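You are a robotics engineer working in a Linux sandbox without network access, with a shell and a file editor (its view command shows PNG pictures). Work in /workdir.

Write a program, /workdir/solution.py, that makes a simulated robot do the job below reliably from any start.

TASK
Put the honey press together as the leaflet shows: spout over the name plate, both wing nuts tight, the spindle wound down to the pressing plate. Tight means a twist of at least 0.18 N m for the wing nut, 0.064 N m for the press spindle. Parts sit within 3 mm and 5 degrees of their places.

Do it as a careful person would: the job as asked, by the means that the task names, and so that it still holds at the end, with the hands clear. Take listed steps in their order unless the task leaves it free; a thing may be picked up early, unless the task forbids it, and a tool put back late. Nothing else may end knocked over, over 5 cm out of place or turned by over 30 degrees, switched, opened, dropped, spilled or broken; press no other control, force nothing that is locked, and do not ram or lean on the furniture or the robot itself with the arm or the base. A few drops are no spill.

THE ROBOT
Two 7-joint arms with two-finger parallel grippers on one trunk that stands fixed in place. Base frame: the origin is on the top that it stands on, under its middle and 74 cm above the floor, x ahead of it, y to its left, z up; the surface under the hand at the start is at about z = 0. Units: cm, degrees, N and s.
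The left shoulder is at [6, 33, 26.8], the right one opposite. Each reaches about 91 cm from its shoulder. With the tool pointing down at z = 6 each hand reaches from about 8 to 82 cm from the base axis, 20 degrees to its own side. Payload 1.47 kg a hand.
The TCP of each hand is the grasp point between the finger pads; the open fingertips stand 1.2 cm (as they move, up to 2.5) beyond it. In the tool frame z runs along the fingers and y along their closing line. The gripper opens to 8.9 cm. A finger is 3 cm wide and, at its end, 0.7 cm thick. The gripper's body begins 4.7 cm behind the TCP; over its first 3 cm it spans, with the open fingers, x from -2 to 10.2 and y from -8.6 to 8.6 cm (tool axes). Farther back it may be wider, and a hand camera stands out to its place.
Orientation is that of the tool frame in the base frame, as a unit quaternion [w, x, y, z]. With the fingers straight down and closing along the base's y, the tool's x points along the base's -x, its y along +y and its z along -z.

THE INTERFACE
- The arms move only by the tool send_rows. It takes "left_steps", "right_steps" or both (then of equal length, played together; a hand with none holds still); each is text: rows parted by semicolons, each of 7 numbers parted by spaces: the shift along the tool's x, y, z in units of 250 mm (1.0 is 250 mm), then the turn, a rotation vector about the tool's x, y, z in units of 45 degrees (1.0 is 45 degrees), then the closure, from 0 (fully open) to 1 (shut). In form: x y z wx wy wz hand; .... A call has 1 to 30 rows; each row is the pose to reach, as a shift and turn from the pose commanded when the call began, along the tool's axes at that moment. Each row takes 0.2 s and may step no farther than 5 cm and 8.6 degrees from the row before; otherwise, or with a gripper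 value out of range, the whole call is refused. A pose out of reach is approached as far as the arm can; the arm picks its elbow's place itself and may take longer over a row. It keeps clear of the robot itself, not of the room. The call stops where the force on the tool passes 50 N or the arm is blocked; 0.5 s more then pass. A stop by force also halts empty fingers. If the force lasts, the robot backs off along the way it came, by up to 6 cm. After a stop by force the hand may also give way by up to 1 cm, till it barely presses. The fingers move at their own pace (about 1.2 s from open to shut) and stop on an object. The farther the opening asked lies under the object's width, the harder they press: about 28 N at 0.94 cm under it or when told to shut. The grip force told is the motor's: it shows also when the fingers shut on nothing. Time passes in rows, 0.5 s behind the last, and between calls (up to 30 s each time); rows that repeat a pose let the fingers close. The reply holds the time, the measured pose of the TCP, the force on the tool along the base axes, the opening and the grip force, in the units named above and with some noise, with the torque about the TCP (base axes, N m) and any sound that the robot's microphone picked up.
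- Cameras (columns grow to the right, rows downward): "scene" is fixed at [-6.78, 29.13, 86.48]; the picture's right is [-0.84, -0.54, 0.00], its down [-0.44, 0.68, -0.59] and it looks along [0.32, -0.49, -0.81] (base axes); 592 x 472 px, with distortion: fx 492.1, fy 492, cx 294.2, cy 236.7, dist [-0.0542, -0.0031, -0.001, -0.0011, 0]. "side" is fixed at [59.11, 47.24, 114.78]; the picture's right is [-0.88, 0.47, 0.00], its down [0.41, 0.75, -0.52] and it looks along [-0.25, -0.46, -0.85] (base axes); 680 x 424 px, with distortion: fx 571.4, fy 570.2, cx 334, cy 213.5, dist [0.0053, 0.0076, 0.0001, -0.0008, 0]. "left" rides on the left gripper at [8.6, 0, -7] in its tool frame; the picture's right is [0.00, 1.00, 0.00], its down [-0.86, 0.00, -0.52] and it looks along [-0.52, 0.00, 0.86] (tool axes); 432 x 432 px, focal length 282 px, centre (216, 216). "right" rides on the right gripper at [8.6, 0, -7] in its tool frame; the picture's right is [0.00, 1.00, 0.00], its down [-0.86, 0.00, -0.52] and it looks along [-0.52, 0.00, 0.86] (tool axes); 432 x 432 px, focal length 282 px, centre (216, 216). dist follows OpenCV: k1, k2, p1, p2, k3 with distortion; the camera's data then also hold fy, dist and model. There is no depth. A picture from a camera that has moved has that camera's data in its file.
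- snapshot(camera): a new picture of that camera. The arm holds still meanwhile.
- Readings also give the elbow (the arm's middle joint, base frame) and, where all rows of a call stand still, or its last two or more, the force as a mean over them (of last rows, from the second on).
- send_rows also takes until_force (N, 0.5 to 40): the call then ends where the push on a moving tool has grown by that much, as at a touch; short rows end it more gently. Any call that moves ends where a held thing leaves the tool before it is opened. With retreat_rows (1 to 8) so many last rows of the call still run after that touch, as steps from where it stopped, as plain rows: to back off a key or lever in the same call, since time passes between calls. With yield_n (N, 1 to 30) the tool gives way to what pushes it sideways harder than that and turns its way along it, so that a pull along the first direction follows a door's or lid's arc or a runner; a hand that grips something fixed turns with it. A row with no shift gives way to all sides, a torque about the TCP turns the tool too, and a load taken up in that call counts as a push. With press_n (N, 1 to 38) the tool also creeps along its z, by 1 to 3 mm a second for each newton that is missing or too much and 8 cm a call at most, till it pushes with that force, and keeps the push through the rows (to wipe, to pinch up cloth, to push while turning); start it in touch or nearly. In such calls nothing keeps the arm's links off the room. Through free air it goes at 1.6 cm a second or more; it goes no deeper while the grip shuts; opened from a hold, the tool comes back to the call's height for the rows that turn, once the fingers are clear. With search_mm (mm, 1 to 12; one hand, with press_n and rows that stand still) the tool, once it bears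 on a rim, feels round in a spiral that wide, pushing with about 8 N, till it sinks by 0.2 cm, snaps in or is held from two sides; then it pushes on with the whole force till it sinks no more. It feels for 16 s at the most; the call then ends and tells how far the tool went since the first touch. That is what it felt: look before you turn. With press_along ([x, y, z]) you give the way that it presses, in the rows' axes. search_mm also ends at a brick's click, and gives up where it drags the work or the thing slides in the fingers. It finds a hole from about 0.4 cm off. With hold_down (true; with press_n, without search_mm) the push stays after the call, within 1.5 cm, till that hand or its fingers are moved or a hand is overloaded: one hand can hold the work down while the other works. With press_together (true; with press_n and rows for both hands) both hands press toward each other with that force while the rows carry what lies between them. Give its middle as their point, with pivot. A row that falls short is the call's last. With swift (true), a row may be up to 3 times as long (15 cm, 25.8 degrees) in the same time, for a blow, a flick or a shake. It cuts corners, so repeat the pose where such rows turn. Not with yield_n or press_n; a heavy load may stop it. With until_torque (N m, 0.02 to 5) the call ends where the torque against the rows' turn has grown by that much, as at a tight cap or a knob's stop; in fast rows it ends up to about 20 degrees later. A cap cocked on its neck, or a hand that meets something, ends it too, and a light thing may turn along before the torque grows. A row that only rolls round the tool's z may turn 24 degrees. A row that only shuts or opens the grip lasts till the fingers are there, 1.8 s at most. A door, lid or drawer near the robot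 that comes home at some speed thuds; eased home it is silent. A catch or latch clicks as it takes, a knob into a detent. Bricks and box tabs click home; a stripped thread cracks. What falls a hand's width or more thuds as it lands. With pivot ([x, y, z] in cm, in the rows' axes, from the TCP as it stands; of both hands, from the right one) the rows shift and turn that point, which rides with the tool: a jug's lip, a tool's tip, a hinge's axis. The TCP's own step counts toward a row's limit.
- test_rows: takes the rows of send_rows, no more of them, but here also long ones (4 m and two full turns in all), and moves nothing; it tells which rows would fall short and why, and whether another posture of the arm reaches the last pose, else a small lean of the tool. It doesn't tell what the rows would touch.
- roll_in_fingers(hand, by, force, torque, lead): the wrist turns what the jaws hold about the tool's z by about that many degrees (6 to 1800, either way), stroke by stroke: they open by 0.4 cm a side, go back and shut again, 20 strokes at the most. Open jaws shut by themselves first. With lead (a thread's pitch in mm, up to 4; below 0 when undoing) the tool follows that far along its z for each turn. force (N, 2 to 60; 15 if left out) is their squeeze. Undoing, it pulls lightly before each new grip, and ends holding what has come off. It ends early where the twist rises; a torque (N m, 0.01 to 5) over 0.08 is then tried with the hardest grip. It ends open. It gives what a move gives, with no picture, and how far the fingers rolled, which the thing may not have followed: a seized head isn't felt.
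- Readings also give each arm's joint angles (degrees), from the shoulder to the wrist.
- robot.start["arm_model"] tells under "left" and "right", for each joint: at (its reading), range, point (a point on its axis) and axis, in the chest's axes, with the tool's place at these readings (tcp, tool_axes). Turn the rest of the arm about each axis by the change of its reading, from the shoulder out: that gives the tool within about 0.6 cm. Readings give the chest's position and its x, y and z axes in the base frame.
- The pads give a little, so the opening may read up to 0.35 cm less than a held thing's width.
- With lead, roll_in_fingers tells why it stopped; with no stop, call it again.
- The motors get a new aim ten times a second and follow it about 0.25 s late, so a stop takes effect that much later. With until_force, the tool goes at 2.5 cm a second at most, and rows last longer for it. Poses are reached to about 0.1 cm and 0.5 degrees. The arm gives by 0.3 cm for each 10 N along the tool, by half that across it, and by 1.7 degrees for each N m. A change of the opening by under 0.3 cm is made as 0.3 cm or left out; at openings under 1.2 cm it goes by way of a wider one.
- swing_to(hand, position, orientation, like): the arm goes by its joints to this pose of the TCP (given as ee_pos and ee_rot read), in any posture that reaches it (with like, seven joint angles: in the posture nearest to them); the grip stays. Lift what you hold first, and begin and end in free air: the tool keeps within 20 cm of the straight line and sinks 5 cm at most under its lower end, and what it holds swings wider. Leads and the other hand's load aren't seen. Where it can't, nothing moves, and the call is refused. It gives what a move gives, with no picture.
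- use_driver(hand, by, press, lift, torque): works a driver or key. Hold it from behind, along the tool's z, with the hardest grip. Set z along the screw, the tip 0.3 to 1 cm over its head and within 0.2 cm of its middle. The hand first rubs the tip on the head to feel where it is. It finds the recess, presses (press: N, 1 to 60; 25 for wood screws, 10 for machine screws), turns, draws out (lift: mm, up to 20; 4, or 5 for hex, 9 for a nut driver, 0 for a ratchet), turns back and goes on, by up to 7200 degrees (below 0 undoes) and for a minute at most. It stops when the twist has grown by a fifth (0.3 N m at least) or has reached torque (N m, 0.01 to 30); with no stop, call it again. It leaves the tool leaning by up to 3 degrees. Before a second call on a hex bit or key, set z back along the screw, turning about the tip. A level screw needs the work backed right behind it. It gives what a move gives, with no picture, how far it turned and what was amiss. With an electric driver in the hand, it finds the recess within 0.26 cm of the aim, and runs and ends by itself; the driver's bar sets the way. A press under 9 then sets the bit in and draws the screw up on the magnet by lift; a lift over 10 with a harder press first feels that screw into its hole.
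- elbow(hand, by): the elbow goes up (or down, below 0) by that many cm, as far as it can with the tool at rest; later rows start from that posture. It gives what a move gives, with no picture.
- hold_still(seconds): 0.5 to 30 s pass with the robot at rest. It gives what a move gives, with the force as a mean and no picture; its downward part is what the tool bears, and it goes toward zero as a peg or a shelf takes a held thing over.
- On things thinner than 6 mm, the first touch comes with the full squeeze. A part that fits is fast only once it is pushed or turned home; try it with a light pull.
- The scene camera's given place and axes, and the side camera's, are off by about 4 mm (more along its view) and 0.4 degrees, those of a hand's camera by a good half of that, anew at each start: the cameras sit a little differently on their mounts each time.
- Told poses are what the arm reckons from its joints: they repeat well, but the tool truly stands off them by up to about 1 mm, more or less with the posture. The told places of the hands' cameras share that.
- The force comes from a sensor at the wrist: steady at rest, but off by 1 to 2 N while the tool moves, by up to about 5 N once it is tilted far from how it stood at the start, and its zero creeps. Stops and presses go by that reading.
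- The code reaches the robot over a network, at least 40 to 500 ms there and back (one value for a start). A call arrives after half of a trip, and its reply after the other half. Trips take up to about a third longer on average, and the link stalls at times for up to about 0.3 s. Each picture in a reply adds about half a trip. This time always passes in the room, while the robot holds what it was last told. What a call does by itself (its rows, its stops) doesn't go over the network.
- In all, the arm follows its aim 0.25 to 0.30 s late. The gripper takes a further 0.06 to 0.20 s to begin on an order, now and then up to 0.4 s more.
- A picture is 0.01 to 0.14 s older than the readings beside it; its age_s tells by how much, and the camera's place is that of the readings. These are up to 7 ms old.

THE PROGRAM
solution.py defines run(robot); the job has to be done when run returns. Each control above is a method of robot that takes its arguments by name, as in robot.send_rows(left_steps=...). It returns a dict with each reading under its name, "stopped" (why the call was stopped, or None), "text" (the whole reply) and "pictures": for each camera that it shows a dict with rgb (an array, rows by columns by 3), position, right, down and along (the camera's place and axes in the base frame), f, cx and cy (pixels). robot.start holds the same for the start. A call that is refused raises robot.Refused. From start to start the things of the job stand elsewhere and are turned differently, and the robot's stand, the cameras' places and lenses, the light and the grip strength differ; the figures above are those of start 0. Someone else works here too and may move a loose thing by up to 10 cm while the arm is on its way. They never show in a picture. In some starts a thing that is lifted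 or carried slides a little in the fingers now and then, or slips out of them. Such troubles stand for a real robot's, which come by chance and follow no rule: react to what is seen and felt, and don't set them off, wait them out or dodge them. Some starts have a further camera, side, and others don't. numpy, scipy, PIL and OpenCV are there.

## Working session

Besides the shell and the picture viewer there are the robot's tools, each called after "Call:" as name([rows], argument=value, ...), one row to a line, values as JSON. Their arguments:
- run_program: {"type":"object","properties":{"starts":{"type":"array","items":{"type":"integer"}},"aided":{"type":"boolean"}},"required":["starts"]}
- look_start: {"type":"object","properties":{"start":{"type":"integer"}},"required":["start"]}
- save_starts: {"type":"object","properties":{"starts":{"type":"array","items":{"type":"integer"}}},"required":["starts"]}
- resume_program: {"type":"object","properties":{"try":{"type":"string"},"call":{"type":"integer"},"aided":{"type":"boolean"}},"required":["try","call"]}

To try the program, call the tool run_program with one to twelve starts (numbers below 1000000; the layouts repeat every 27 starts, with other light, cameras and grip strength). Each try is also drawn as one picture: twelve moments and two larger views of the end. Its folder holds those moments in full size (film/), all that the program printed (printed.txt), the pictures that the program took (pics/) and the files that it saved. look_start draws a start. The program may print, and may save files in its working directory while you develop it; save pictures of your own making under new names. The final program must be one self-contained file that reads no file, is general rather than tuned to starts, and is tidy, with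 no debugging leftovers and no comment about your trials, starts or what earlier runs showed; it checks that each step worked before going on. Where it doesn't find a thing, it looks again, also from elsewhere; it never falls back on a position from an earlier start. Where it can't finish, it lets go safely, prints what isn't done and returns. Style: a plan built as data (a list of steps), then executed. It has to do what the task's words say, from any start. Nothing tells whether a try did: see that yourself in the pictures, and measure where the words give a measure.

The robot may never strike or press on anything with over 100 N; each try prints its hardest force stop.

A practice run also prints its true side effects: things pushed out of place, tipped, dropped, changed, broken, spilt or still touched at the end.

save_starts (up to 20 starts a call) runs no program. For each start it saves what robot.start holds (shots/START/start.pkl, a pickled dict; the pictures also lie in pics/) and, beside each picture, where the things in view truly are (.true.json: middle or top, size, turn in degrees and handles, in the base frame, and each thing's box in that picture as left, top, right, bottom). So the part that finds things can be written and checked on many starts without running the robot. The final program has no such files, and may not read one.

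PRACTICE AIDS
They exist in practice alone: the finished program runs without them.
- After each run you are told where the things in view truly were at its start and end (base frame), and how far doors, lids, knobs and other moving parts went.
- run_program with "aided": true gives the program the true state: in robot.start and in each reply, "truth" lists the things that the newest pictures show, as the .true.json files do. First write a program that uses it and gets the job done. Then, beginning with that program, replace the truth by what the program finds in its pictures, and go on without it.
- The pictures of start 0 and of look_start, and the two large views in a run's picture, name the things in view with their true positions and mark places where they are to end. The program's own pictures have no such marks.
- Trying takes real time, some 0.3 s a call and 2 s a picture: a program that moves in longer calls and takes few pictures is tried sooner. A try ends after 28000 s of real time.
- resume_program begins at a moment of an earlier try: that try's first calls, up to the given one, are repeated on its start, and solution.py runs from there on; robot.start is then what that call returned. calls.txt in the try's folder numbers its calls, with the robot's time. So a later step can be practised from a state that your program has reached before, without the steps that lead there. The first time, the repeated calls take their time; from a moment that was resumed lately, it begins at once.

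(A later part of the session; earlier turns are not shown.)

```bash
cd /workdir; cat tools/lg.sh; grep -n -E "errand|inspected nut|!|in hand nut" runs/021_start9/log.txt | cut -c1-190 | head -70
```

```text
#!/bin/bash
# condensed log: run, width, further lines to leave out
grep -v '^  #' /workdir/runs/$1/log.txt | grep -v "^>\|^!!!\|    found\|    corner\|    mount\|    press\|    below\|sits .* False${3:+\\|$3}" | sed 's/sups \[\([0-9.]*\)[^]]*\]/sup \1/; s/^    //; s/  */ /g; s/\[ /[/g; s/ \]/]/g' | cut -c1-${2:-150}
76:    inspected nut 1 [ 45.55 -33.32   0.99] h158.1 l90.5 r-2 sup 0.51 n167 err[-0.02 -0.11  0.09] dh1.1
78:    errand nut 1 14 spot right tilt 35 w4.0 q [  9.   3.  10. 115. -27.  86. 139.] lift 2 to [ 39.82 -35.64   0.44] h158.1 l30.0
90:    inspected nut 2 [ 20.85 -17.8    0.99] h116.0 l90.3 r0 sup 0.58 n142 err[ 0.14 -0.02  0.09] dh0.0
91:    errand nut 2 14 spot none
93:    errand nut 2 14 spot none
94:    errand nut 2 517 spot right tilt 30 w1.2 q [ 12. -56.  45. 149.   7.  85. -78.] lift 2 to [ 14.99 -20.21   0.9 ] h86.0 l90.3 r0
95:    errand nut 2 14 spot none
96:    errand nut 2 517 spot right tilt 30 w1.2 q [ 12. -56.  45. 149.   7.  85. -78.] lift 2 to [15.51 -7.43  0.9 ] h26.0 l90.3 r0
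97:    errand nut 2 14 spot right tilt 10 w4.0 q [ 23. -57.  27. 156.  33.  78.  96.] lift 2 to [ 16.07 -14.03   0.44] h-4.0 l30.0
109:    errand spindle 10 seat none
110:    errand spindle 10 spot none
112:    errand spindle 961 spot right tilt 0 w4.9 q [ -6. -11.  30. 123.   6.  67.  44.] lift 2 to [46.71 10.37  0.37] h-109.3 l68.8 r8
113:    errand spindle 10 seat right tilt 40 w4.7 q [ 29.  26.  50.  96. -60.  84. 117.]
129:    errand pan 160 seat right tilt 0 w0.4 q [ 41. -14.  19. 128.   5.  65. -11.]
130:>> run_errand ['pan']
197:    errand basket 432 seat right tilt 15 w8.6 q [-46. -44.  24. 143.  16.  94.  -1.]
198:>> run_errand ['basket']
266:    errand plate 72 seat right tilt 0 w2.2 q [-33. -20.  19. 131.   7.  69. -88.]
267:>> run_errand ['plate']
335:    errand bar 24 seat right tilt 0 w3.0 q [-80. -59.  90.  82.  59.  94. -65.]
336:>> run_errand ['bar']
400:    inspected nut 1 [ 45.55 -33.36   0.96] h157.7 l89.3 r2 sup 0.51 n166 err[-0.02 -0.15  0.06] dh0.7
403:    errand nut 1 14 spot right tilt 30 w4.0 q [-85. -43.  84. 116.  14.  81. -79.] lift 2 to [ 39.83 -35.69   0.44] h157.7 l30.0
404:>> run_errand ['nut 1']
439:    inspected nut 1 [ 39.86 -35.83   0.11] h154.7 l0.6 sup 0.52 n157 err[-0.04 -0.13  0.11] dh-1.3
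442:    errand nut 1 16 seat right tilt 1 w1.8 q [-79. -57.  56. 138.  44.  84. -20.]
443:>> run_errand ['nut 1']
460:!!! put_on: the right arm was stopped in row 6 (right hand): the held thing left the tool
461:!! run_errand: the right arm was stopped in row 6 (right hand): the held thing left the tool
517:    inspected nut 1 [ 39.82 -34.87   1.17] h-179.8 l108.6 r9 sup 0.44 n167 err[-0.03 -0.17 -0.26] dh-2.8
519:    errand nut 1 4 spot none
521:    errand nut 1 4 spot right tilt 5 w4.0 q [ -0. -21.   0. 137.  -0.  70. -91.] lift 2 to [ 39.8  -37.62   1.22] h-179.8 l108.6 r9
522:    errand nut 1 4 spot none
523:    errand nut 1 4 spot right tilt 5 w4.0 q [ -0. -21.   0. 137.  -0.  70. -91.] lift 2 to [ 39.01 -37.22   1.22] h120.2 l108.6 r9
524:    errand nut 1 4 spot none
525:    errand nut 1 4 spot right tilt 5 w4.0 q [ -0. -21.   0. 137.  -0.  70. -91.] lift 2 to [ 30.35 -43.53   1.22] h150.2 l108.6 r9
526:    errand nut 1 4 spot none
527:    errand nut 1 4 spot right tilt 5 w4.0 q [ -0. -21.   0. 137.  -0.  70. -91.] lift 2 to [ 48.8  -43.62   1.22] h-179.8 l108.6 r9
528:    errand nut 1 4 spot none
529:    errand nut 1 4 spot right tilt 11 w4.0 q [ -1. -21.   6. 136.  -8.  70. -85.] lift 2 to [ 26.86 -36.78   1.22] h90.2 l108.6 r9
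530:    errand nut 1 4 spot none
531:    errand nut 1 4 spot right tilt 21 w4.0 q [ -2. -20.  12. 136. -16.  72. -77.] lift 2 to [ 21.01 -43.22   1.22] h120.2 l108.6 r9
532:    errand nut 1 4 spot none
533:    errand nut 1 4 spot right tilt 11 w4.0 q [ -1. -21.   6. 136.  -8.  70. -85.] lift 2 to [ 38.96 -36.33   1.22] h60.2 l108.6 r9
534:    errand nut 1 4 spot none
535:    errand nut 1 4 spot right tilt 5 w4.0 q [ -0. -21.   0. 137.  -0.  70. -91.] lift 2 to [ 49.55 -43.13   1.22] h-119.8 l108.6 r9
536:    errand nut 1 4 spot none
537:    errand nut 1 81 spot right tilt 0 w3.9 q [ -3. -26.   2. 141.   1.  65. -79.] lift 2 to [ 39.8  -37.62   1.22] h-179.8 l108.6 r9
538:    errand nut 1 4 spot none
539:    errand nut 1 81 spot right tilt 15 w3.4 q [ -9. -19.  13. 133.  -7.  76. -44.] lift 2 to [ 27.35 -37.53   1.22] h150.2 l108.6 r9
540:    errand nut 1 4 spot none
541:    errand nut 1 81 spot right tilt 0 w3.9 q [ -3. -26.   2. 141.   1.  65. -79.] lift 2 to [ 39.01 -37.22   1.22] h120.2 l108.6 r9
542:    errand nut 1 4 spot none
543:    errand nut 1 81 spot right tilt 0 w3.9 q [ -3. -26.   2. 141.   1.  65. -79.] lift 2 to [ 48.8  -43.62   1.22] h-179.8 l108.6 r9
544:    errand nut 1 4 spot none
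545:    errand nut 1 81 spot right tilt 0 w3.9 q [-10. -26.   8. 141.   4.  65.  98.] lift 2 to [ 46.5  -33.24   1.22] h-59.8 l108.6 r9
546:    errand nut 1 4 spot none
547:    errand nut 1 81 spot right tilt 15 w3.4 q [ -9. -19.  13. 133.  -7.  76. -44.] lift 2 to [ 26.86 -36.78   1.22] h90.2 l108.6 r9
548:    errand nut 1 4 spot none
549:    errand nut 1 81 spot right tilt 0 w3.9 q [ -3. -26.   2. 141.   1.  65. -79.] lift 2 to [ 38.96 -36.33   1.22] h60.2 l108.6 r9
550:    errand nut 1 4 spot none
551:    errand nut 1 81 spot right tilt 0 w3.4 q [ -9. -29.   5. 143.   3.  66. -54.] lift 2 to [ 31.24 -43.48   1.22] h-149.8 l108.6 r9
552:    errand nut 1 4 spot none
606:    inspected nut 1 [ 20.82 -17.8    1.05] h115.9 l89.7 r2 sup 0.60 n128 err[ 0.11 -0.02  0.15] dh-0.1
608:    errand nut 1 14 spot none
610:    errand nut 1 14 spot none
611:    errand nut 1 628 spot right tilt 30 w1.3 q [ 12. -56.  46. 148.   7.  85. -78.] lift 2 to [ 14.96 -20.21   0.89] h85.9 l89.7 r2
612:    errand nut 1 14 spot none
613:    errand nut 1 628 spot right tilt 30 w1.3 q [ 12. -56.  46. 148.   7.  85. -78.] lift 2 to [ 14.96 -11.21   0.89] h85.9 l89.7 r2
614:    errand nut 1 14 spot right tilt 1 w4.0 q [ 26. -57.  29. 155.  25.  79.  42.] lift 2 to [16.42 -7.9   0.44] h-34.1 l30.0
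```

```bash
cd /workdir; for s in 10 13; do echo == $s; grep -n -E "errand nut|inspected nut|! (clear|take|mount|run)|> mount" runs/021_start$s/log.txt | cut -c1-190 | uniq -f2 | head -48; done
```

```text
== 10
172:    inspected nut 1 [44.06 -9.14  0.95] h-78.1 l90.1 r0 sup 0.59 n162 err[-0.02 -0.07  0.05] dh-0.1
174:    errand nut 1 14 spot right tilt 0 w4.0 q [  18.   -7.   14.  125.    2.   62. -160.] lift 2 to [31.34 -3.29  0.44] h-78.1 l30.0
186:    inspected nut 2 [ 16.91 -27.93   0.99] h-92.0 l90.2 r0 sup 0.55 n118 err[-0.09 -0.1   0.09] dh0.0
188:    errand nut 2 14 spot none
190:    errand nut 2 514 spot right tilt 35 w2.2 q [ 136.  -78.  -46.  149.  -27.  130. -146.] lift 20 to [18.68 -4.84  0.89] h178.0 l90.2 r0
191:    errand nut 2 14 spot right tilt 0 w4.0 q [ 45. -30.  19. 143.  11.  66. -31.] lift 2 to [19.19 -3.65  0.44] h-92.0 l30.0
517:    inspected nut 1 [44.07 -9.14  1.  ] h-77.8 l90.7 r-0 sup 0.55 n165 err[-0.   -0.07  0.1 ] dh0.2
520:    errand nut 1 14 spot right tilt 0 w4.0 q [-62. -54.  72. 121.  50.  85. 161.] lift 2 to [37.25 -3.08  0.44] h-47.8 l30.0
558:    inspected nut 1 [37.25 -3.03  0.04] h132.4 l0.0 sup 0.66 n151 err[-0.05 -0.03  0.04] dh0.4
561:    errand nut 1 16 seat right tilt 0 w1.8 q [-48. -48.  73. 121.  45.  81.  55.]
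612:    inspected nut 1 [ 27.97 -33.29  15.86] h76.1 l0.4 sup 0.56 n166 err[-0.03  0.01  0.06] dh1.1
754:    inspected nut 1 [ 27.94 -33.31  15.11] h94.3 l0.4 sup 0.59 n163 err[-0.06 -0.01  0.11] dh-0.7
770:    inspected nut 2 [ 16.89 -27.95   1.06] h-92.8 l89.7 r-1 sup 0.55 n117 err[-0.11 -0.11  0.16] dh-0.8
773:    errand nut 2 14 spot none
775:    errand nut 2 631 spot right tilt 35 w2.2 q [ 49. -16.  10. 147. 167. -80. -23.] lift 6 to [ 16.52 -21.46   0.89] h-62.8 l89.7 r-1
776:    errand nut 2 14 spot none
777:    errand nut 2 631 spot right tilt 35 w2.2 q [ 49. -16.  10. 147. 167. -80. -23.] lift 6 to [27.73 -2.95  0.89] h-2.8 l89.7 r-1
778:    errand nut 2 14 spot none
779:    errand nut 2 631 spot right tilt 35 w2.2 q [ 49. -16.  10. 147. 167. -80. -23.] lift 20 to [ 34.48 -46.4    0.89] h-122.8 l89.7 r-1
780:    errand nut 2 14 spot right tilt 0 w4.0 q [-91. -60.  49. 145.  42.  86. 148.] lift 2 to [ 27.89 -45.53   0.44] h-62.8 l30.0
790:!!! take: something is in the way of the right hand
848:    inspected nut 2 [ 16.91 -27.95   0.97] h-92.1 l89.5 r1 sup 0.56 n118 err[-0.09 -0.11  0.07] dh-0.1
851:    errand nut 2 14 spot none
853:    errand nut 2 496 spot none
908:    inspected nut 2 [ 16.92 -27.95   1.  ] h-92.1 l89.8 r0 sup 0.56 n118 err[-0.08 -0.11  0.1 ] dh-0.1
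911:    errand nut 2 14 spot none
913:    errand nut 2 541 spot right tilt 35 w2.2 q [ 136.  -78.  -46.  149.  -27.  130. -145.] lift 20 to [ 16.52 -13.41   0.89] h-122.1 l89.8 r0
914:    errand nut 2 14 spot right tilt 10 w4.0 q [-34.  79. 139. 150. -45. 111. -23.] lift 2 to [36.75 -6.37  0.44] h-32.1 l30.0
932:!!! take: the fingers did not close on the nut
989:    inspected nut 2 [ 16.04 -28.77   0.95] h-125.4 l90.1 r-18 sup 0.56 n115 err[-0.05 -0.02  0.05] dh0.6
992:    errand nut 2 4 spot none
994:    errand nut 2 277 spot none
1047:    inspected nut 2 [ 15.99 -28.83   0.91] h-126.0 l90.7 r-18 sup 0.56 n120 err[-0.1  -0.08  0.01] dh0.0
1050:    errand nut 2 4 spot none
1052:    errand nut 2 260 spot none
1107:    inspected nut 2 [ 16.01 -28.81   0.89] h-126.0 l90.3 r-17 sup 0.55 n113 err[-0.08 -0.06 -0.01] dh-0.0
1110:    errand nut 2 4 spot none
1112:    errand nut 2 247 spot none
1166:    inspected nut 2 [ 16.03 -28.82   0.94] h-125.7 l90.5 r-19 sup 0.54 n114 err[-0.06 -0.08  0.04] dh0.3
1169:    errand nut 2 4 spot none
1171:    errand nut 2 275 spot none
1224:    inspected nut 2 [ 16.01 -28.78   0.92] h-125.0 l90.1 r-17 sup 0.57 n120 err[-0.08 -0.04  0.02] dh1.0
1227:    errand nut 2 4 spot none
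1229:    errand nut 2 244 spot none
== 13
76:    inspected nut 1 [ 41.26 -40.88   0.97] h167.3 l90.1 r1 sup 0.58 n159 err[ 0.01 -0.01  0.07] dh0.3
77:    errand nut 1 14 spot none
79:    errand nut 1 14 spot right tilt 1 w4.0 q [-20. -20.   9. 137.   4.  64.  90.] lift 2 to [ 35.31 -46.63   0.89] h167.3 l90.1 r1
80:    errand nut 1 14 spot right tilt 35 w4.0 q [-26. -28.  24. 146. -25.  68. 109.] lift 2 to [ 35.26 -45.8    0.44] h137.3 l30.0
92:    inspected nut 2 [ 19.09 -28.11   1.06] h-88.7 l92.8 r1 sup 0.52 n138 err[ 0.09 -0.05  0.16] dh-0.7
94:    errand nut 2 14 spot none
96:    errand nut 2 587 spot none
97:    errand nut 2 14 spot none
98:    errand nut 2 587 spot right tilt 30 w3.9 q [-27. -55.  36. 150.  16. 108. -27.] lift 2 to [ 18.72 -22.59   0.95] h-118.7 l92.8 r1
99:    errand nut 2 14 spot none
100:    errand nut 2 587 spot right tilt 30 w3.9 q [-27. -55.  36. 150.  16. 108. -27.] lift 12 to [36.83 10.88  0.95] h-88.7 l92.8 r1
101:    errand nut 2 14 spot right tilt 10 w4.0 q [  39.    8.   22.  110.  -14.   60. -114.] lift 2 to [35.88 10.45  0.44] h-148.7 l30.0
138:    inspected nut 2 [36.9  10.57  0.89] h-89.1 l89.8 r-17 sup 0.53 n151 err[ 0.   -0.05 -0.01] dh-0.1
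328:!! run_errand: the right arm was stopped in row 6 (right hand): the held thing left the tool
532:    inspected nut 1 [ 41.24 -40.86   0.99] h167.2 l90.1 r-0 sup 0.55 n155 err[-0.01  0.01  0.09] dh0.2
534:    errand nut 1 14 spot none
536:    errand nut 1 14 spot right tilt 0 w4.0 q [-82. -46.  58. 135.  39.  77.  59.] lift 2 to [ 35.3  -46.61   0.89] h167.2 l90.1 r-0
537:    errand nut 1 14 spot right tilt 30 w4.0 q [ -6. -27.   4. 145. -29.  70. -67.] lift 2 to [ 35.24 -45.79   0.44] h137.2 l30.0
574:    inspected nut 1 [ 35.06 -46.58   0.91] h168.4 l89.4 r-18 sup 0.53 n149 err[-0.01 -0.    0.01] dh0.4
577:    errand nut 1 4 spot right tilt 11 w4.0 q [  80.   78. -131.  147.   58.   95. -153.] lift 2 to [ 34.85 -45.55   0.44] h108.4 l30.0
600:!! run_errand: the right arm was stopped in row 2 (right hand): the held thing left the tool
656:    inspected nut 1 [36.88 10.6   0.85] h-89.1 l89.6 r-18 sup 0.50 n157 err[-0.02 -0.02 -0.05] dh-0.1
659:    errand nut 1 4 spot right tilt 11 w4.0 q [  42.    3.   11.  115.    7.   54. -131.] lift 2 to [35.68 10.1   0.44] h-179.1 l30.0
696:    inspected nut 1 [35.83  9.9   0.09] h3.0 l0.5 sup 0.56 n164 err[ 0.03 -0.    0.09] dh-1.0
699:    errand nut 1 16 seat right tilt 0 w1.8 q [ 37.  11.  20. 104.  -4.  67.  55.]
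752:    inspected nut 1 [ 28.04 -33.31  15.84] h-146.6 l1.0 sup 0.49 n168 err[ 0.04 -0.01  0.04] dh-0.6
897:    inspected nut 1 [ 28.02 -33.32  15.12] h-131.8 l0.7 sup 0.57 n164 err[ 0.02 -0.02  0.12] dh-0.8
912:    inspected nut 2 [ 36.54 -44.89   1.47] h144.5 l124.3 r0 sup 0.55 n162 err[-0.03 -0.06  0.04] dh0.5
914:    errand nut 2 4 spot none
916:    errand nut 2 4 spot right tilt 10 w4.0 q [-12. -25.  -2. 140. -11.  69. -64.] lift 2 to [ 36.34 -44.01   1.41] h84.5 l124.3 r0
917:    errand nut 2 4 spot none
918:    errand nut 2 4 spot right tilt 20 w4.0 q [-11. -20.   4. 137. -17.  74. -56.] lift 2 to [ 24.41 -47.4    1.41] h114.5 l124.3 r0
919:    errand nut 2 4 spot none
920:    errand nut 2 4 spot right tilt 10 w4.0 q [-12. -25.  -2. 140. -11.  69. -64.] lift 2 to [ 36.67 -50.72   1.41] h144.5 l124.3 r0
921:    errand nut 2 4 spot none
922:    errand nut 2 4 spot right tilt 10 w4.0 q [-12. -25.  -2. 140. -11.  69. -64.] lift 2 to [ 46.04 -53.86   1.41] h174.5 l124.3 r0
923:    errand nut 2 4 spot none
924:    errand nut 2 4 spot right tilt 20 w4.0 q [-11. -20.   4. 137. -17.  74. -56.] lift 2 to [ 18.41 -53.4    1.41] h114.5 l124.3 r0
925:    errand nut 2 4 spot none
926:    errand nut 2 4 spot right tilt 10 w4.0 q [-12. -25.  -2. 140. -11.  69. -64.] lift 2 to [ 24.48 -46.63   1.41] h54.5 l124.3 r0
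927:    errand nut 2 4 spot none
928:    errand nut 2 4 spot right tilt 0 w4.0 q [-11. -27.  -7. 142.  -4.  65. -70.] lift 2 to [ 28.04 -53.86   1.41] h174.5 l124.3 r0
929:    errand nut 2 4 spot none
930:    errand nut 2 4 spot right tilt 10 w4.0 q [-12. -25.  -2. 140. -11.  69. -64.] lift 2 to [ 36.79 -43.37   1.41] h24.5 l124.3 r0
931:    errand nut 2 4 spot none
932:    errand nut 2 134 spot right tilt 0 w3.9 q [-13. -27.  -5. 142.  -2.  65. -56.] lift 2 to [ 30.67 -47.72   1.41] h144.5 l124.3 r0
933:    errand nut 2 4 spot none
934:    errand nut 2 134 spot right tilt 0 w3.9 q [ -8. -28. -10. 142.  -5.  65. -84.] lift 2 to [ 36.34 -44.01   1.41] h84.5 l124.3 r0
```

```bash
cd /workdir; cat tools/slips.py tools/state.py dev/ex9.py dev/ex11.py; for s in 3 5 13 14 17 18; do grep -h -B3 -A1 "held thing left" runs/021_start$s/log.txt | grep "^  #" | cut -c1-170 | head -8; echo; done
```

```text
# carries per run: (duration, how it ended) from the call log
import re,glob,sys
for f in sorted(sum((glob.glob(f'/workdir/runs/{p}*/log.txt') for p in sys.argv[1:]),[])):
    out=[];t0=None;name='?';prev=None
    for l in open(f):
        m=re.search(r"> (take|wind) \['(.*?)'",l)
        if m: name=m[2][:3] if m[1]=='take' else None
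        m=re.match(r'  #(\d+) t(\d+) (\w+) (\w) .*?p\[(.*?)\].* w([\d.]+) g(\d+)',l)
        if not m or not name: continue
        n,t,z,w,g=int(m[1]),int(m[2]),float(m[5].split(',')[2]),float(m[6]),int(m[7])
        if t0 is None:
            if g>15 and w>.1 and 'left the tool' not in l and not prev: t0=t;z0=z;side=m[4];k=0
            prev=g>5
        elif m[4]==side:
            k+=1
            if 'left the tool' in l or (w<.05 and g>5): out.append(f'[{name} SLIP t{t-t0} c{k} dz{z-z0:.0f} #{n}]'); t0=None; prev=True
            elif g<5: out.append(f'{name}{t-t0}'); t0=None; prev=False
    print(f.split('/')[-2],' '.join(out))
# rebuilds a Job from a snapshot of a run, on the kinematic fake robot
import sys; _argv=sys.argv; sys.argv=sys.argv[:1]
exec(open('/workdir/tools/fake.py').read().replace("if __name__=='__main__':","if False:"))
sys.argv=_argv
def state(run,n):
    f=[f for f in sorted(glob.glob(f'/workdir/runs/{run}/s*.pkl')) if int(os.path.basename(f)[1:5])<=n][-1]
    d=pickle.load(open(f,'rb')); e=d['extra']; st=int(run.split('start')[1])%27
    r=Fake(st); r.r.update({k:v for k,v in d['reply'].items() if k.startswith(('left_','right_'))}); r.start.update(r.r); job=r.job=Job(r); r.true,_=layout(st); r.step=''; r.out=[]; r.width=d['reply'][d['cam']+'_gripper_width']
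    job.poses.update(e['poses']); job.bench.corner=e['corner']; job.scout.mounted=set(e['mounted']); job.bench.clutter=[tube(r_,(0,h),at=shift(*c)) for c,r_,h in e['tubes']] if 'tubes' in e else r.true.clutter; job.scout.calibrated=set(job.mover.arms)
    arm=job.mover.arms[d['cam']=='left']; arm.held,arm.load=e['held'],e['load']
    if arm.held: arm.grip=Grip(**e['grip']) if e.get('grip') else Grip(inverse(arm.load),arm.opening,arm.opening+1.5)
    return job,arm

def run(robot):
    s = Aided(robot); R, L, P = s.R, s.L, s.b.poses; m = s.m
    s.r.quiet = True
    L.move(shift(z=max(0, 36 - L.tool[2, 3])) @ L.tool)
    m.park(L); s.refresh(('scene',))
    F = P['frame']; fx, fy = F[:2, 3]; wall = fy - 37.5
    def look(tag, *a, **k):
        s.r.tag = tag; t = time.time()
        try: v = m.look(R, *a, **k); s.update(s.r.last.get('truth') or []); log(tag, R.tool[:3, 3], R.joints.round(), '%.1fs' % (time.time() - t))
        except Setback as e: log(tag, 'FAILED', e)
    near = lambda a: {a: 0, a + 30: 1, a - 30: 1, a + 60: 2.5, a - 60: 2.5}
    far, down = {52: 0, 46: 1}, {24: 0, 12: 0.7}
    for k, (p, a) in enumerate([((33, -20), 180), ((33, 15), 180), ((33, fy + 38), 90), ((30, -10), 0), ((30, wall + 17), 0), ((33, wall + 19), 180)]):
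        look('survey%d' % k, (*p, 0), far, down, near(a))
    for k, a in enumerate((180, 90, 0, -90)):
        look('calib%d' % k, (fx, fy, 4), {30: 0, 35: 1}, {0: 0, 10: 1}, near(a))
    for name in ('pan', 'basket', 'plate', 'bar', 'nut 1', 'nut 2', 'spindle'):
        if name not in P: log('missing', name); continue
        k = kind_of(name); c = np.array(s.raw[name]['centre'], float)
        spots = c + np.array([[0, 0, .5], [1.5, 0, .5], [-1.5, 0, .5], [0, 1.5, .5], [0, -1.5, .5]])
        d0 = {'nut': 18, 'bar': 26, 'pan': 24}.get(k, 22)
        dist = {d0: 0, d0 + 5: 1, d0 + 11: 2}
        look('close_' + k, c, dist, {0: 0, 15: 0.7}, {a: 0 for a in range(0, 360, 45)}, spots, [name])
        a0 = heading(R.tool)
        look('close_' + k, c, dist, {0: 0, 15: 0.7}, {a0 + a: (180 - abs(a)) / 90 for a in (180, 135, -135, 90, -90)}, spots, [name])
    log('CALLS', s.r.n)

# experiment: put a lying nut down again (it rolls), then take it to its stud
def roll_test(job, name):
    job.scout.inspect(name)
    T = job.poses[name]
    if lean(T) < 45 or abs(T[2, 0]) > .2: return
    errand = job.errand(name, righting_grips('nut', T), job.free_spots(name, [T]))
    if errand:
        job.take(name, errand)
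        job.put_down(errand.arm, errand.spots)
PLAN[:] = [PLAN[0], Step('roll 1', roll_test, ('nut 1',)), PLAN[8], Step('roll 2', roll_test, ('nut 2',)), PLAN[10]]
ATTEMPTS = 4

  #126 t230 send_rows r  p[38.51, 16.6, 3.92] F[0.0, 0.4, 0.0] T[-0.04, -0.01, 0.04] w0.40 g26    
  #127 t231 hold_still r {'seconds': 0.5} p[38.51, 16.6, 3.92] F[0.0, 0.2, 0.0] T[-0.02, -0.01, 0.03] w0.40 g26    
  #128 t234 send_rows r  p[38.46, 16.62, 24.02] F[0.2, 0.3, -0.3] T[-0.05, 0.02, 0.0] w0.00 g22  STOP stopped in row 11 (right hand): the held thing left the tool; the co
  #190 t339 send_rows r  p[42.7, 12.95, 3.82] F[0.1, 0.4, 0.0] T[-0.08, -0.01, 0.04] w0.40 g26    
  #191 t340 hold_still r {'seconds': 0.5} p[42.7, 12.95, 3.82] F[0.2, 0.2, 0.0] T[-0.06, 0.01, 0.02] w0.40 g26    
  #192 t342 send_rows r  p[42.68, 12.94, 12.49] F[0.0, 0.5, -0.1] T[-0.07, -0.01, 0.01] w0.00 g23  STOP stopped in row 5 (right hand): the held thing left the tool; the c

  #268 t430 send_rows r  p[31.62, -48.23, 5.34] F[1.0, -0.5, 0.1] T[0.02, 0.04, 0.0] w2.17 g28    
  #269 t432 hold_still r {'seconds': 0.5} p[31.61, -48.23, 5.33] F[1.0, -0.6, 0.3] T[0.02, 0.01, 0.0] w2.17 g28    
  #270 t433 send_rows r  p[31.54, -48.2, 15.82] F[0.1, -0.1, -0.4] T[0.05, 0.03, -0.01] w0.00 g20  STOP stopped in row 6 (right hand): the held thing left the tool; the c
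  #484 t752 send_rows r {'until_force': 6} p[35.05, -44.82, 2.79] F[0.7, 0.8, 2.1] T[0.08, 0.04, -0.04] w5.25 g0    
  #485 t754 send_rows r  p[34.93, -44.81, 2.79] F[-1.2, -0.7, 3.1] T[0.08, 0.07, 0.01] w3.99 g28    
  #486 t755 hold_still r {'seconds': 0.5} p[34.94, -44.81, 2.8] F[-1.1, -0.6, 3.0] T[0.07, 0.05, 0.01] w3.99 g28    
  #487 t756 send_rows r  p[35.06, -44.72, 5.2] F[0.0, -0.2, -0.5] T[0.04, -0.01, -0.01] w0.66 g2  STOP stopped in row 2 (right hand): the held thing left the tool; the co

  #295 t438 send_rows r  p[39.76, -2.19, 2.8] F[-0.5, 0.3, -0.1] T[-0.06, -0.04, 0.01] w3.01 g21    
  #296 t440 hold_still r {'seconds': 0.5} p[39.76, -2.19, 2.8] F[-0.7, 0.3, -0.1] T[-0.06, -0.04, -0.01] w3.01 g21    
  #297 t441 send_rows r  p[39.69, -2.27, 14.62] F[-0.1, 0.0, -0.2] T[-0.01, -0.01, 0.0] w0.00 g16  STOP stopped in row 7 (right hand): the held thing left the tool; the c

  #347 t566 send_rows r  p[44.25, -32.22, 3.54] F[0.1, -0.1, 0.7] T[0.01, 0.05, 0.02] w4.01 g27    
  #348 t568 hold_still r {'seconds': 0.5} p[44.25, -32.23, 3.54] F[0.2, -0.1, 0.8] T[0.0, 0.04, 0.02] w4.01 g26    
  #349 t569 send_rows r  p[44.14, -32.15, 5.99] F[0.2, 0.0, 0.5] T[-0.03, 0.05, 0.01] w4.01 g26    
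  #350 t571 send_rows r  p[43.05, -36.09, 6.55] F[0.3, -0.6, 0.6] T[0.1, 0.02, -0.01] w0.53 g1  STOP stopped in row 6 (right hand): the held thing left the tool; the comm

  #185 t363 send_rows r  p[35.25, -37.94, 6.15] F[-0.8, 1.3, 0.0] T[-0.21, -0.14, -0.02] w8.58 g28    
  #186 t365 hold_still r {'seconds': 0.5} p[35.25, -37.94, 6.15] F[-1.0, 1.1, -0.2] T[-0.2, -0.18, -0.02] w8.58 g28    
  #187 t367 send_rows r  p[35.24, -37.97, 17.32] F[-0.5, 0.7, -0.8] T[-0.11, -0.08, -0.01] w3.33 g2  STOP stopped in row 7 (right hand): the held thing left the tool; the
  #1359 t2684 send_rows r  p[47.04, 8.44, 2.93] F[-1.0, 1.0, 2.0] T[-0.21, -0.07, -0.04] w4.99 g28    
  #1360 t2686 hold_still r {'seconds': 0.5} p[47.04, 8.44, 2.93] F[-0.9, 1.1, 2.1] T[-0.19, -0.09, -0.04] w4.99 g28    
  #1361 t2688 send_rows r  p[46.98, 8.39, 13.0] F[-0.3, 0.8, -0.6] T[-0.13, -0.06, -0.05] w1.02 g2  STOP stopped in row 6 (right hand): the held thing left the tool; the 
```

View /workdir/runs/021_start14/film.png

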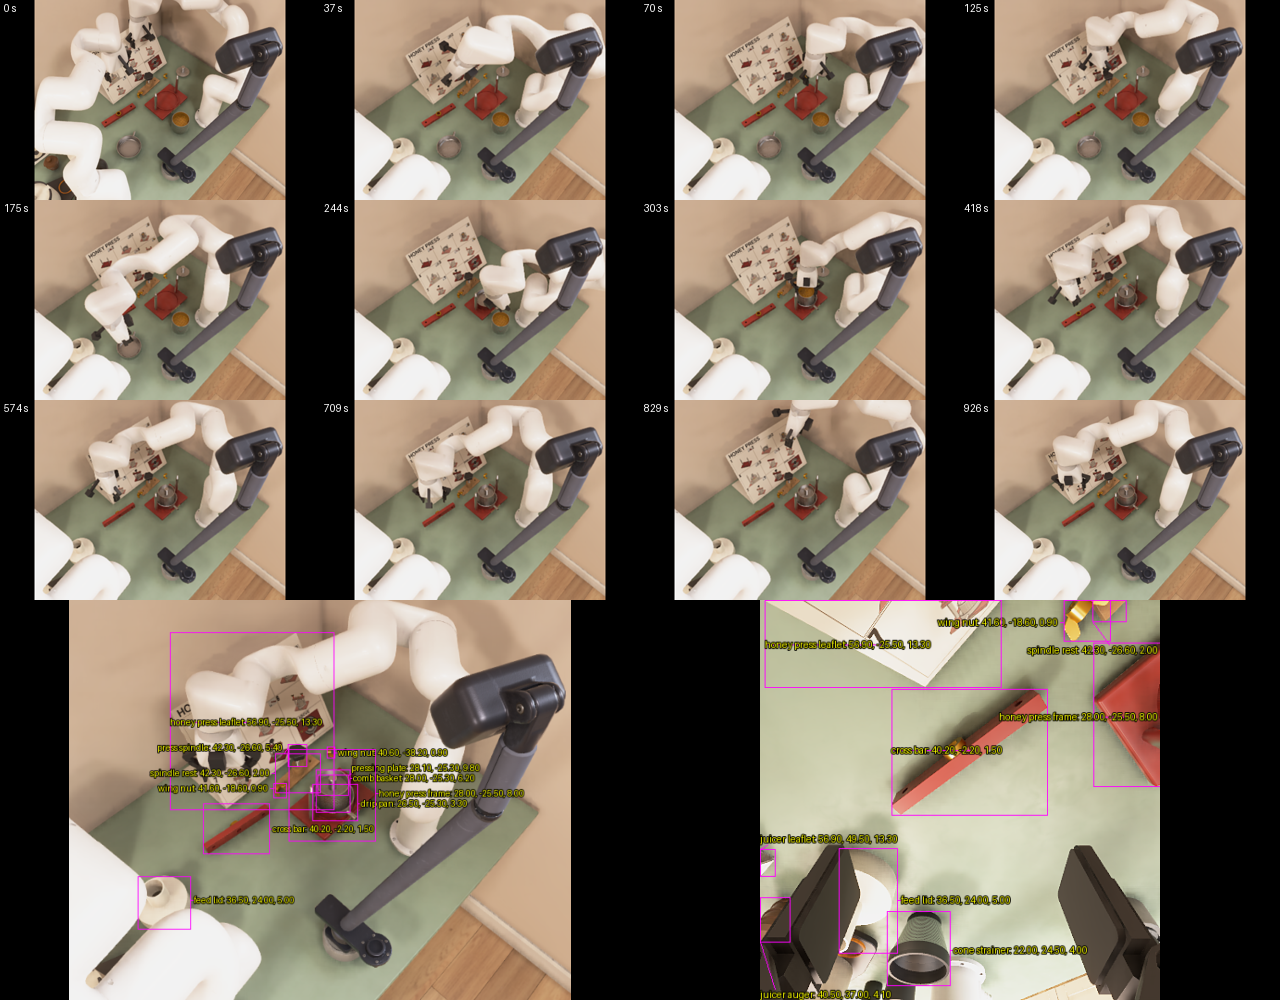

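```bash
cd /workdir; grep -n -E "errand nut|inspected nut|refit nut|! (take|mount|put_on)|> mount" runs/021_start18/log.txt | cut -c1-170 | head -40; grep -B4 "! take: the fingers" runs/021_start18/log.txt | grep "^  #" | cut -c1-150
```

```text
78:    inspected nut 1 [ 28.62 -26.47   0.98] h-152.9 l89.7 r-1 sup 0.58 n141 err[-0.08  0.01  0.08] dh0.1
79:    errand nut 1 14 spot none
80:    errand nut 1 14 spot none
82:    errand nut 1 509 spot right tilt 15 w3.9 q [-15. -42.  16. 149.  21.  83.  39.] lift 2 to [ 28.51 -32.24   0.89] h-152.9 l89.7 r-1
83:    errand nut 1 14 spot right tilt 20 w4.0 q [ -67.  -63.   48.  144. -146.  -71.   24.] lift 12 to [ 16.23 -19.35   0.3 ] h-122.9 l20.0
95:    inspected nut 2 [20.57 -3.06  0.96] h-3.3 l89.8 r0 sup 0.57 n158 err[ 0.02 -0.05  0.06] dh-0.3
97:    errand nut 2 14 spot left tilt 20 w4.0 q [ 61.   4.  13. 111.  -8.  85. -17.] lift 2 to [17.68 -3.98  0.3 ] h-33.3 l20.0
218:!!! put_on: the right arm was stopped in row 7 (right hand): the held thing left the tool
496:    inspected nut 1 [ 28.61 -26.44   0.98] h-153.1 l88.1 r-0 sup 0.56 n142 err[-0.09  0.04  0.08] dh-0.1
498:    errand nut 1 14 spot none
499:    errand nut 1 14 spot none
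501:    errand nut 1 595 spot right tilt 30 w3.9 q [-69. -53.  49. 141.  42. 111.   8.] lift 2 to [ 28.5  -32.21   0.89] h-153.1 l88.1 r-0
502:    errand nut 1 14 spot right tilt 10 w4.0 q [ -66.  -49.   48.  141. -150.  -70.   27.] lift 2 to [ 22.43 -31.16   0.44] h-93.1 l30.0
509:    refit nut 1 [ 28.61 -26.49   0.97] h-153.6 l88.1 r-0 sup 0.65 n34 d[ 0.03 -0.01 -0.05  0.01 -0.46 -0.  ] err[-0.09 -0.01  0.07] dh-0.6
512:    refit nut 1 [ 28.67 -26.48   0.96] h-153.3 l88.2 r-0 sup 0.61 n110 d[-0.06 -0.01 -0.01  0.14  0.26 -0.01] err[-0.03  0.    0.06] dh-0.3
539:    inspected nut 1 [ 28.23 -32.41   1.  ] h-151.2 l92.6 r-14 sup 0.51 n128 err[ 0.01 -0.04  0.1 ] dh0.8
542:    errand nut 1 7 spot left tilt 22 w4.0 q [  30.   51.   73.   80.  -68.   74. -137.] lift 2 to [ 34.08 -31.12   0.44] h-61.2 l30.0
569:    refit nut 1 [ 28.15 -32.48   0.97] h-151.9 l92.3 r-14 sup 0.64 n61 d[ 0.11 -0.01 -0.03 -0.13 -0.68 -0.02] err[-0.07 -0.11  0.07] dh0.1
572:    refit nut 1 [ 28.09 -32.42   0.97] h-155.0 l91.4 r-14 sup 0.51 n97 d[ 0.02  0.02  0.08 -0.14 -2.98 -0.14] err[-0.13 -0.05  0.07] dh-3.0
579:!!! take: the fingers did not close on the nut
638:    inspected nut 1 [ 28.2  -33.27   1.01] h-133.6 l92.6 r-17 sup 0.55 n139 err[ 0.01 -0.01  0.21] dh0.4
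641:    errand nut 1 4 spot none
642:    errand nut 1 4 spot none
643:    errand nut 1 278 spot right tilt 15 w3.4 q [-45. -48.  36. 145.  20.  92. -25.] lift 2 to [ 27.59 -33.34   0.94] h-163.6 l92.6 r-17
644:    errand nut 1 4 spot left tilt 22 w4.0 q [  28.   54.   77.   81.  -71.   73. -149.] lift 2 to [ 27.72 -32.05   0.44] h-73.6 l30.0
651:    refit nut 1 [ 28.2  -33.29   1.  ] h-133.2 l92.5 r-17 sup 0.48 n57 d[ 0.02 -0.01 -0.01 -0.14  0.37 -0.01] err[ 0.01 -0.02  0.2 ] dh0.8
654:    refit nut 1 [ 28.21 -33.26   0.97] h-132.9 l91.8 r-18 sup 0.51 n91 d[-0.02 -0.03  0.02 -0.87  0.27 -0.2 ] err[0.01 0.01 0.17] dh1.1
680:    inspected nut 1 [ 27.56 -33.4    0.85] h-164.4 l90.2 r-17 sup 0.63 n131 err[-0.02 -0.04 -0.05] dh0.6
683:    errand nut 1 4 spot left tilt 22 w4.0 q [  28.   54.   78.   81.  -71.   73. -149.] lift 2 to [ 27.7  -32.12   0.44] h-74.4 l30.0
692:    refit nut 1 [ 27.53 -33.49   0.83] h-164.6 l90.2 r-17 sup 0.67 n61 d[ 0.06 -0.   -0.08  0.05 -0.2  -0.01] err[-0.06 -0.13 -0.07] dh0.4
695:    refit nut 1 [ 27.49 -33.48   0.91] h-166.8 l89.7 r-17 sup 0.61 n98 d[ 0.02  0.08  0.03  0.1  -2.08 -0.14] err[-0.1  -0.11  0.01] dh-1.8
701:!!! take: the fingers did not close on the nut
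763:    inspected nut 1 [ 27.46 -33.75   0.93] h-146.0 l90.4 r-16 sup 0.61 n110 err[-0.06 -0.03  0.03] dh0.0
766:    errand nut 1 4 spot none
767:    errand nut 1 4 spot left tilt 14 w4.0 q [  51.   55.   58.   53.  -58.   88. -143.] lift 2 to [ 26.85 -33.69   0.89] h-176.0 l90.4 r-16
768:    errand nut 1 4 spot left tilt 22 w4.0 q [  26.   51.   74.   83.  -64.   66. -163.] lift 2 to [ 33.16 -32.23   0.44] h-56.0 l30.0
777:    refit nut 1 [ 27.42 -33.83   0.91] h-145.8 l90.4 r-16 sup 0.62 n56 d[ 0.08 -0.01 -0.05  0.01  0.11 -0.  ] err[-0.09 -0.12  0.01] dh0.2
780:    refit nut 1 [ 27.38 -33.84   0.91] h-147.9 l89.9 r-16 sup 0.62 n93 d[ 0.04  0.01  0.02  0.05 -2.01 -0.1 ] err[-0.14 -0.12  0.01] dh-1.9
787:!!! take: the fingers did not close on the nut
850:    inspected nut 1 [ 27.52 -33.93   0.84] h-131.8 l89.7 r-15 sup 0.60 n115 err[ 0.    0.01 -0.06] dh0.2
  #476 t907 send_rows l  p[27.18, -31.23, 5.9] F[0.1, -0.5, 0.3] T[0.08, 0.01, 0.04] w5.18 g0    
  #477 t909 send_rows l {'until_force': 6} p[27.2, -31.24, 3.11] F[0.2, 0.5, 1.4] T[0.02, 0.06, -0.01] w5.18 g0    
  #478 t912 send_rows l  p[27.28, -31.24, 3.37] F[0.8, 1.8, 5.9] T[0.03, 0.01, 0.0] w2.50 g28    
  #479 t913 hold_still r {'seconds': 0.5} p[24.88, -30.21, 61.45] F[-0.5, -0.1, -1.4] T[-0.03, -0.17, 0.0] w4.99 g0    
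  #573 t1093 send_rows l  p[26.81, -32.21, 5.93] F[0.3, 0.1, 0.2] T[-0.01, 0.01, 0.01] w5.25 g0    
  #574 t1095 send_rows l {'until_force': 6} p[26.81, -32.25, 3.18] F[0.2, 0.1, 0.6] T[0.0, 0.02, 0.01] w5.25 g0    
  #575 t1097 send_rows l  p[26.77, -32.31, 3.68] F[0.3, 0.7, 7.7] T[-0.04, 0.11, -0.02] w2.56 g28    
  #576 t1099 hold_still r {'seconds': 0.5} p[24.91, -30.2, 61.47] F[-0.9, 0.0, -1.0] T[-0.03, -0.19, -0.01] w4.51 g0    
  #642 t1224 send_rows l  p[26.53, -33.13, 5.81] F[0.3, 0.0, 0.6] T[0.01, 0.04, 0.03] w5.18 g0    
  #643 t1226 send_rows l {'until_force': 6} p[26.53, -33.07, 3.04] F[0.5, 0.1, 2.0] T[-0.01, 0.08, 0.01] w5.18 g0    
  #644 t1228 send_rows l  p[26.67, -33.2, 3.71] F[0.9, 3.3, 12.6] T[0.03, 0.18, -0.06] w2.59 g28    
  #645 t1230 hold_still r {'seconds': 0.5} p[24.9, -30.18, 61.43] F[-0.8, -0.3, -0.8] T[0.02, -0.17, 0.01] w8.90 g0    
  #746 t1422 send_rows l  p[26.23, -32.8, 5.99] F[1.1, 0.2, 0.1] T[-0.02, 0.12, -0.04] w5.18 g0    
  #747 t1424 send_rows l {'until_force': 6} p[26.16, -32.8, 3.19] F[0.7, 0.4, 1.6] T[-0.1, 0.12, -0.04] w5.18 g0    
  #748 t1426 send_rows l  p[26.18, -32.84, 3.57] F[0.7, 1.6, 8.0] T[-0.11, 0.22, -0.05] w2.53 g28    
  #749 t1427 hold_still r {'seconds': 0.5} p[24.89, -30.13, 61.48] F[-0.5, -0.3, -1.0] T[0.02, -0.15, 0.0] w4.48 g0    
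```

```bash
cd /workdir; grep -n -E "errand nut|inspected nut|! (take|mount|put_on)|> mount" runs/021_start5/log.txt | cut -c1-170 | head -40; grep -B5 "! take: the fingers" runs/021_start5/log.txt | cut -c1-150; n=$(grep -n "mount \['spindle" runs/021_start4/log.txt | head -1 | cut -d: -f1); tail -n +$n runs/021_start4/log.txt | grep -E "errand|inspected|in hand|below|!|search|press_n|until_force" | cut -c1-200 | head -70
```

```text
79:    inspected nut 1 [45.77 -4.27  0.85] h12.8 l0.3 sup 0.56 n162 err[-0.03  0.03  0.05] dh-0.2
81:    errand nut 1 16 seat right tilt 15 w1.8 q [ -1.  -6.  38. 126.  -4.  46.  27.]
92:    inspected nut 2 [ 46.19 -11.37   1.74] h-16.1 l88.7 r0 sup 0.58 n161 err[-0.03 -0.02  0.04] dh0.9
93:    errand nut 2 14 spot none
94:    errand nut 2 14 spot none
96:    errand nut 2 1614 spot right tilt 0 w1.5 q [-10.  -9.  37. 124.   6.  63.   9.] lift 6 to [ 40.12 -29.62   0.89] h-16.1 l88.7 r0
97:    errand nut 2 14 spot right tilt 10 w4.0 q [-69. -50.  51. 141.  46.  83.  66.] lift 2 to [ 40.13 -30.44   0.44] h-46.1 l30.0
148:!!! put_on: the right arm was stopped in row 11 (right hand): the held thing left the tool
228:!!! put_on: the right arm was stopped in row 5 (right hand): the held thing left the tool
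371:!!! take: the basket is no longer where it was
637:    inspected nut 1 [ 46.22 -11.37   1.77] h-16.9 l91.0 r0 sup 0.59 n142 err[-0.   -0.02  0.07] dh0.1
639:    errand nut 1 14 spot none
640:    errand nut 1 14 spot none
642:    errand nut 1 1599 spot right tilt 0 w1.5 q [ -3.  -2.  28. 118.   1.  64.  71.] lift 6 to [ 40.14 -29.61   0.91] h-16.9 l91.0 r0
643:    errand nut 1 14 spot right tilt 10 w4.0 q [-69. -50.  51. 141.  47.  83.  66.] lift 2 to [ 40.14 -30.44   0.44] h-46.9 l30.0
659:!!! take: the fingers did not close on the nut
717:    inspected nut 1 [45.78 -4.25  0.85] h12.6 l0.5 sup 0.61 n156 err[-0.02  0.05  0.05] dh-0.4
720:    errand nut 1 16 seat right tilt 15 w1.8 q [ 17.  -5.  21. 126.  -6.  45.  28.]
772:    inspected nut 1 [ 32.96 -18.27  15.82] h-106.0 l0.5 sup 0.50 n168 err[-0.04  0.03  0.02] dh1.0
919:    inspected nut 1 [ 32.96 -18.28  15.04] h92.1 l0.1 sup 0.58 n148 err[-0.04  0.02  0.04] dh0.1
933:    inspected nut 2 [ 44.2  -12.33   0.9 ] h40.7 l74.4 r32 sup 0.57 n149 err[0.08 0.06 0.11] dh0.7
935:    errand nut 2 0 spot none
936:    errand nut 2 0 spot none
937:    errand nut 2 150 spot none
992:    inspected nut 2 [ 44.96 -12.35  -0.18] h61.8 l71.5 r58 sup 0.42 n113 err[ 0.84  0.04 -0.98] dh21.8
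994:    errand nut 2 0 spot none
995:    errand nut 2 0 spot none
997:    errand nut 2 114 spot right tilt 0 w1.6 q [  4.  -8.  22. 120.   3.  67.  10.] lift 6 to [ 39.08 -30.56   1.3 ] h61.8 l71.5 r58
1034:    inspected nut 2 [ 39.96 -30.41   0.87] h51.1 l90.5 r-19 sup 0.56 n153 err[ 0.01 -0.   -0.03] dh0.1
1037:    errand nut 2 4 spot right tilt 11 w4.0 q [-65. -37.  60. 130.  22.  77.  21.] lift 2 to [ 41.19 -30.8    0.44] h-38.9 l30.0
1073:    inspected nut 2 [ 41.3  -30.62   0.01] h140.1 l0.4 sup 0.62 n152 err[ 0.   -0.02  0.01] dh0.1
1076:    errand nut 2 16 seat right tilt 0 w1.8 q [-82. -68.  59. 134.  53.  94.  -3.]
1129:    inspected nut 2 [32.95 -2.69 15.81] h-135.2 l0.6 sup 0.60 n156 err[-0.05  0.01  0.01] dh-0.2
1266:    inspected nut 2 [32.95 -2.68 15.07] h64.6 l0.5 sup 0.56 n148 err[-0.05  0.02  0.07] dh-0.4
  #526 t913 send_rows r {'until_force': 6} p[47.71, -13.58, 6.32] F[0.1, 0.7, -0.3] T[-0.11, 0.01, 0.01] w2.48 g0    
  #527 t914 send_rows r  p[47.61, -13.6, 6.32] F[0.0, 0.7, -0.3] T[-0.11, 0.0, 0.01] w2.48 g0    
  #528 t916 send_rows r {'until_force': 6} p[47.68, -13.62, 4.01] F[0.1, 0.9, -0.2] T[-0.13, 0.01, 0.01] w2.48 g0    
  #529 t918 send_rows r  p[47.61, -13.64, 3.97] F[0.1, 0.7, -0.4] T[-0.11, 0.0, 0.01] w1.04 g28    
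  #530 t919 hold_still r {'seconds': 0.5} p[47.62, -13.64, 3.98] F[0.3, 0.6, -0.3] T[-0.1, 0.04, 0.01] w1.04 g28    
!!! take: the fingers did not close on the nuttail: invalid number of lines: ‘+’
```

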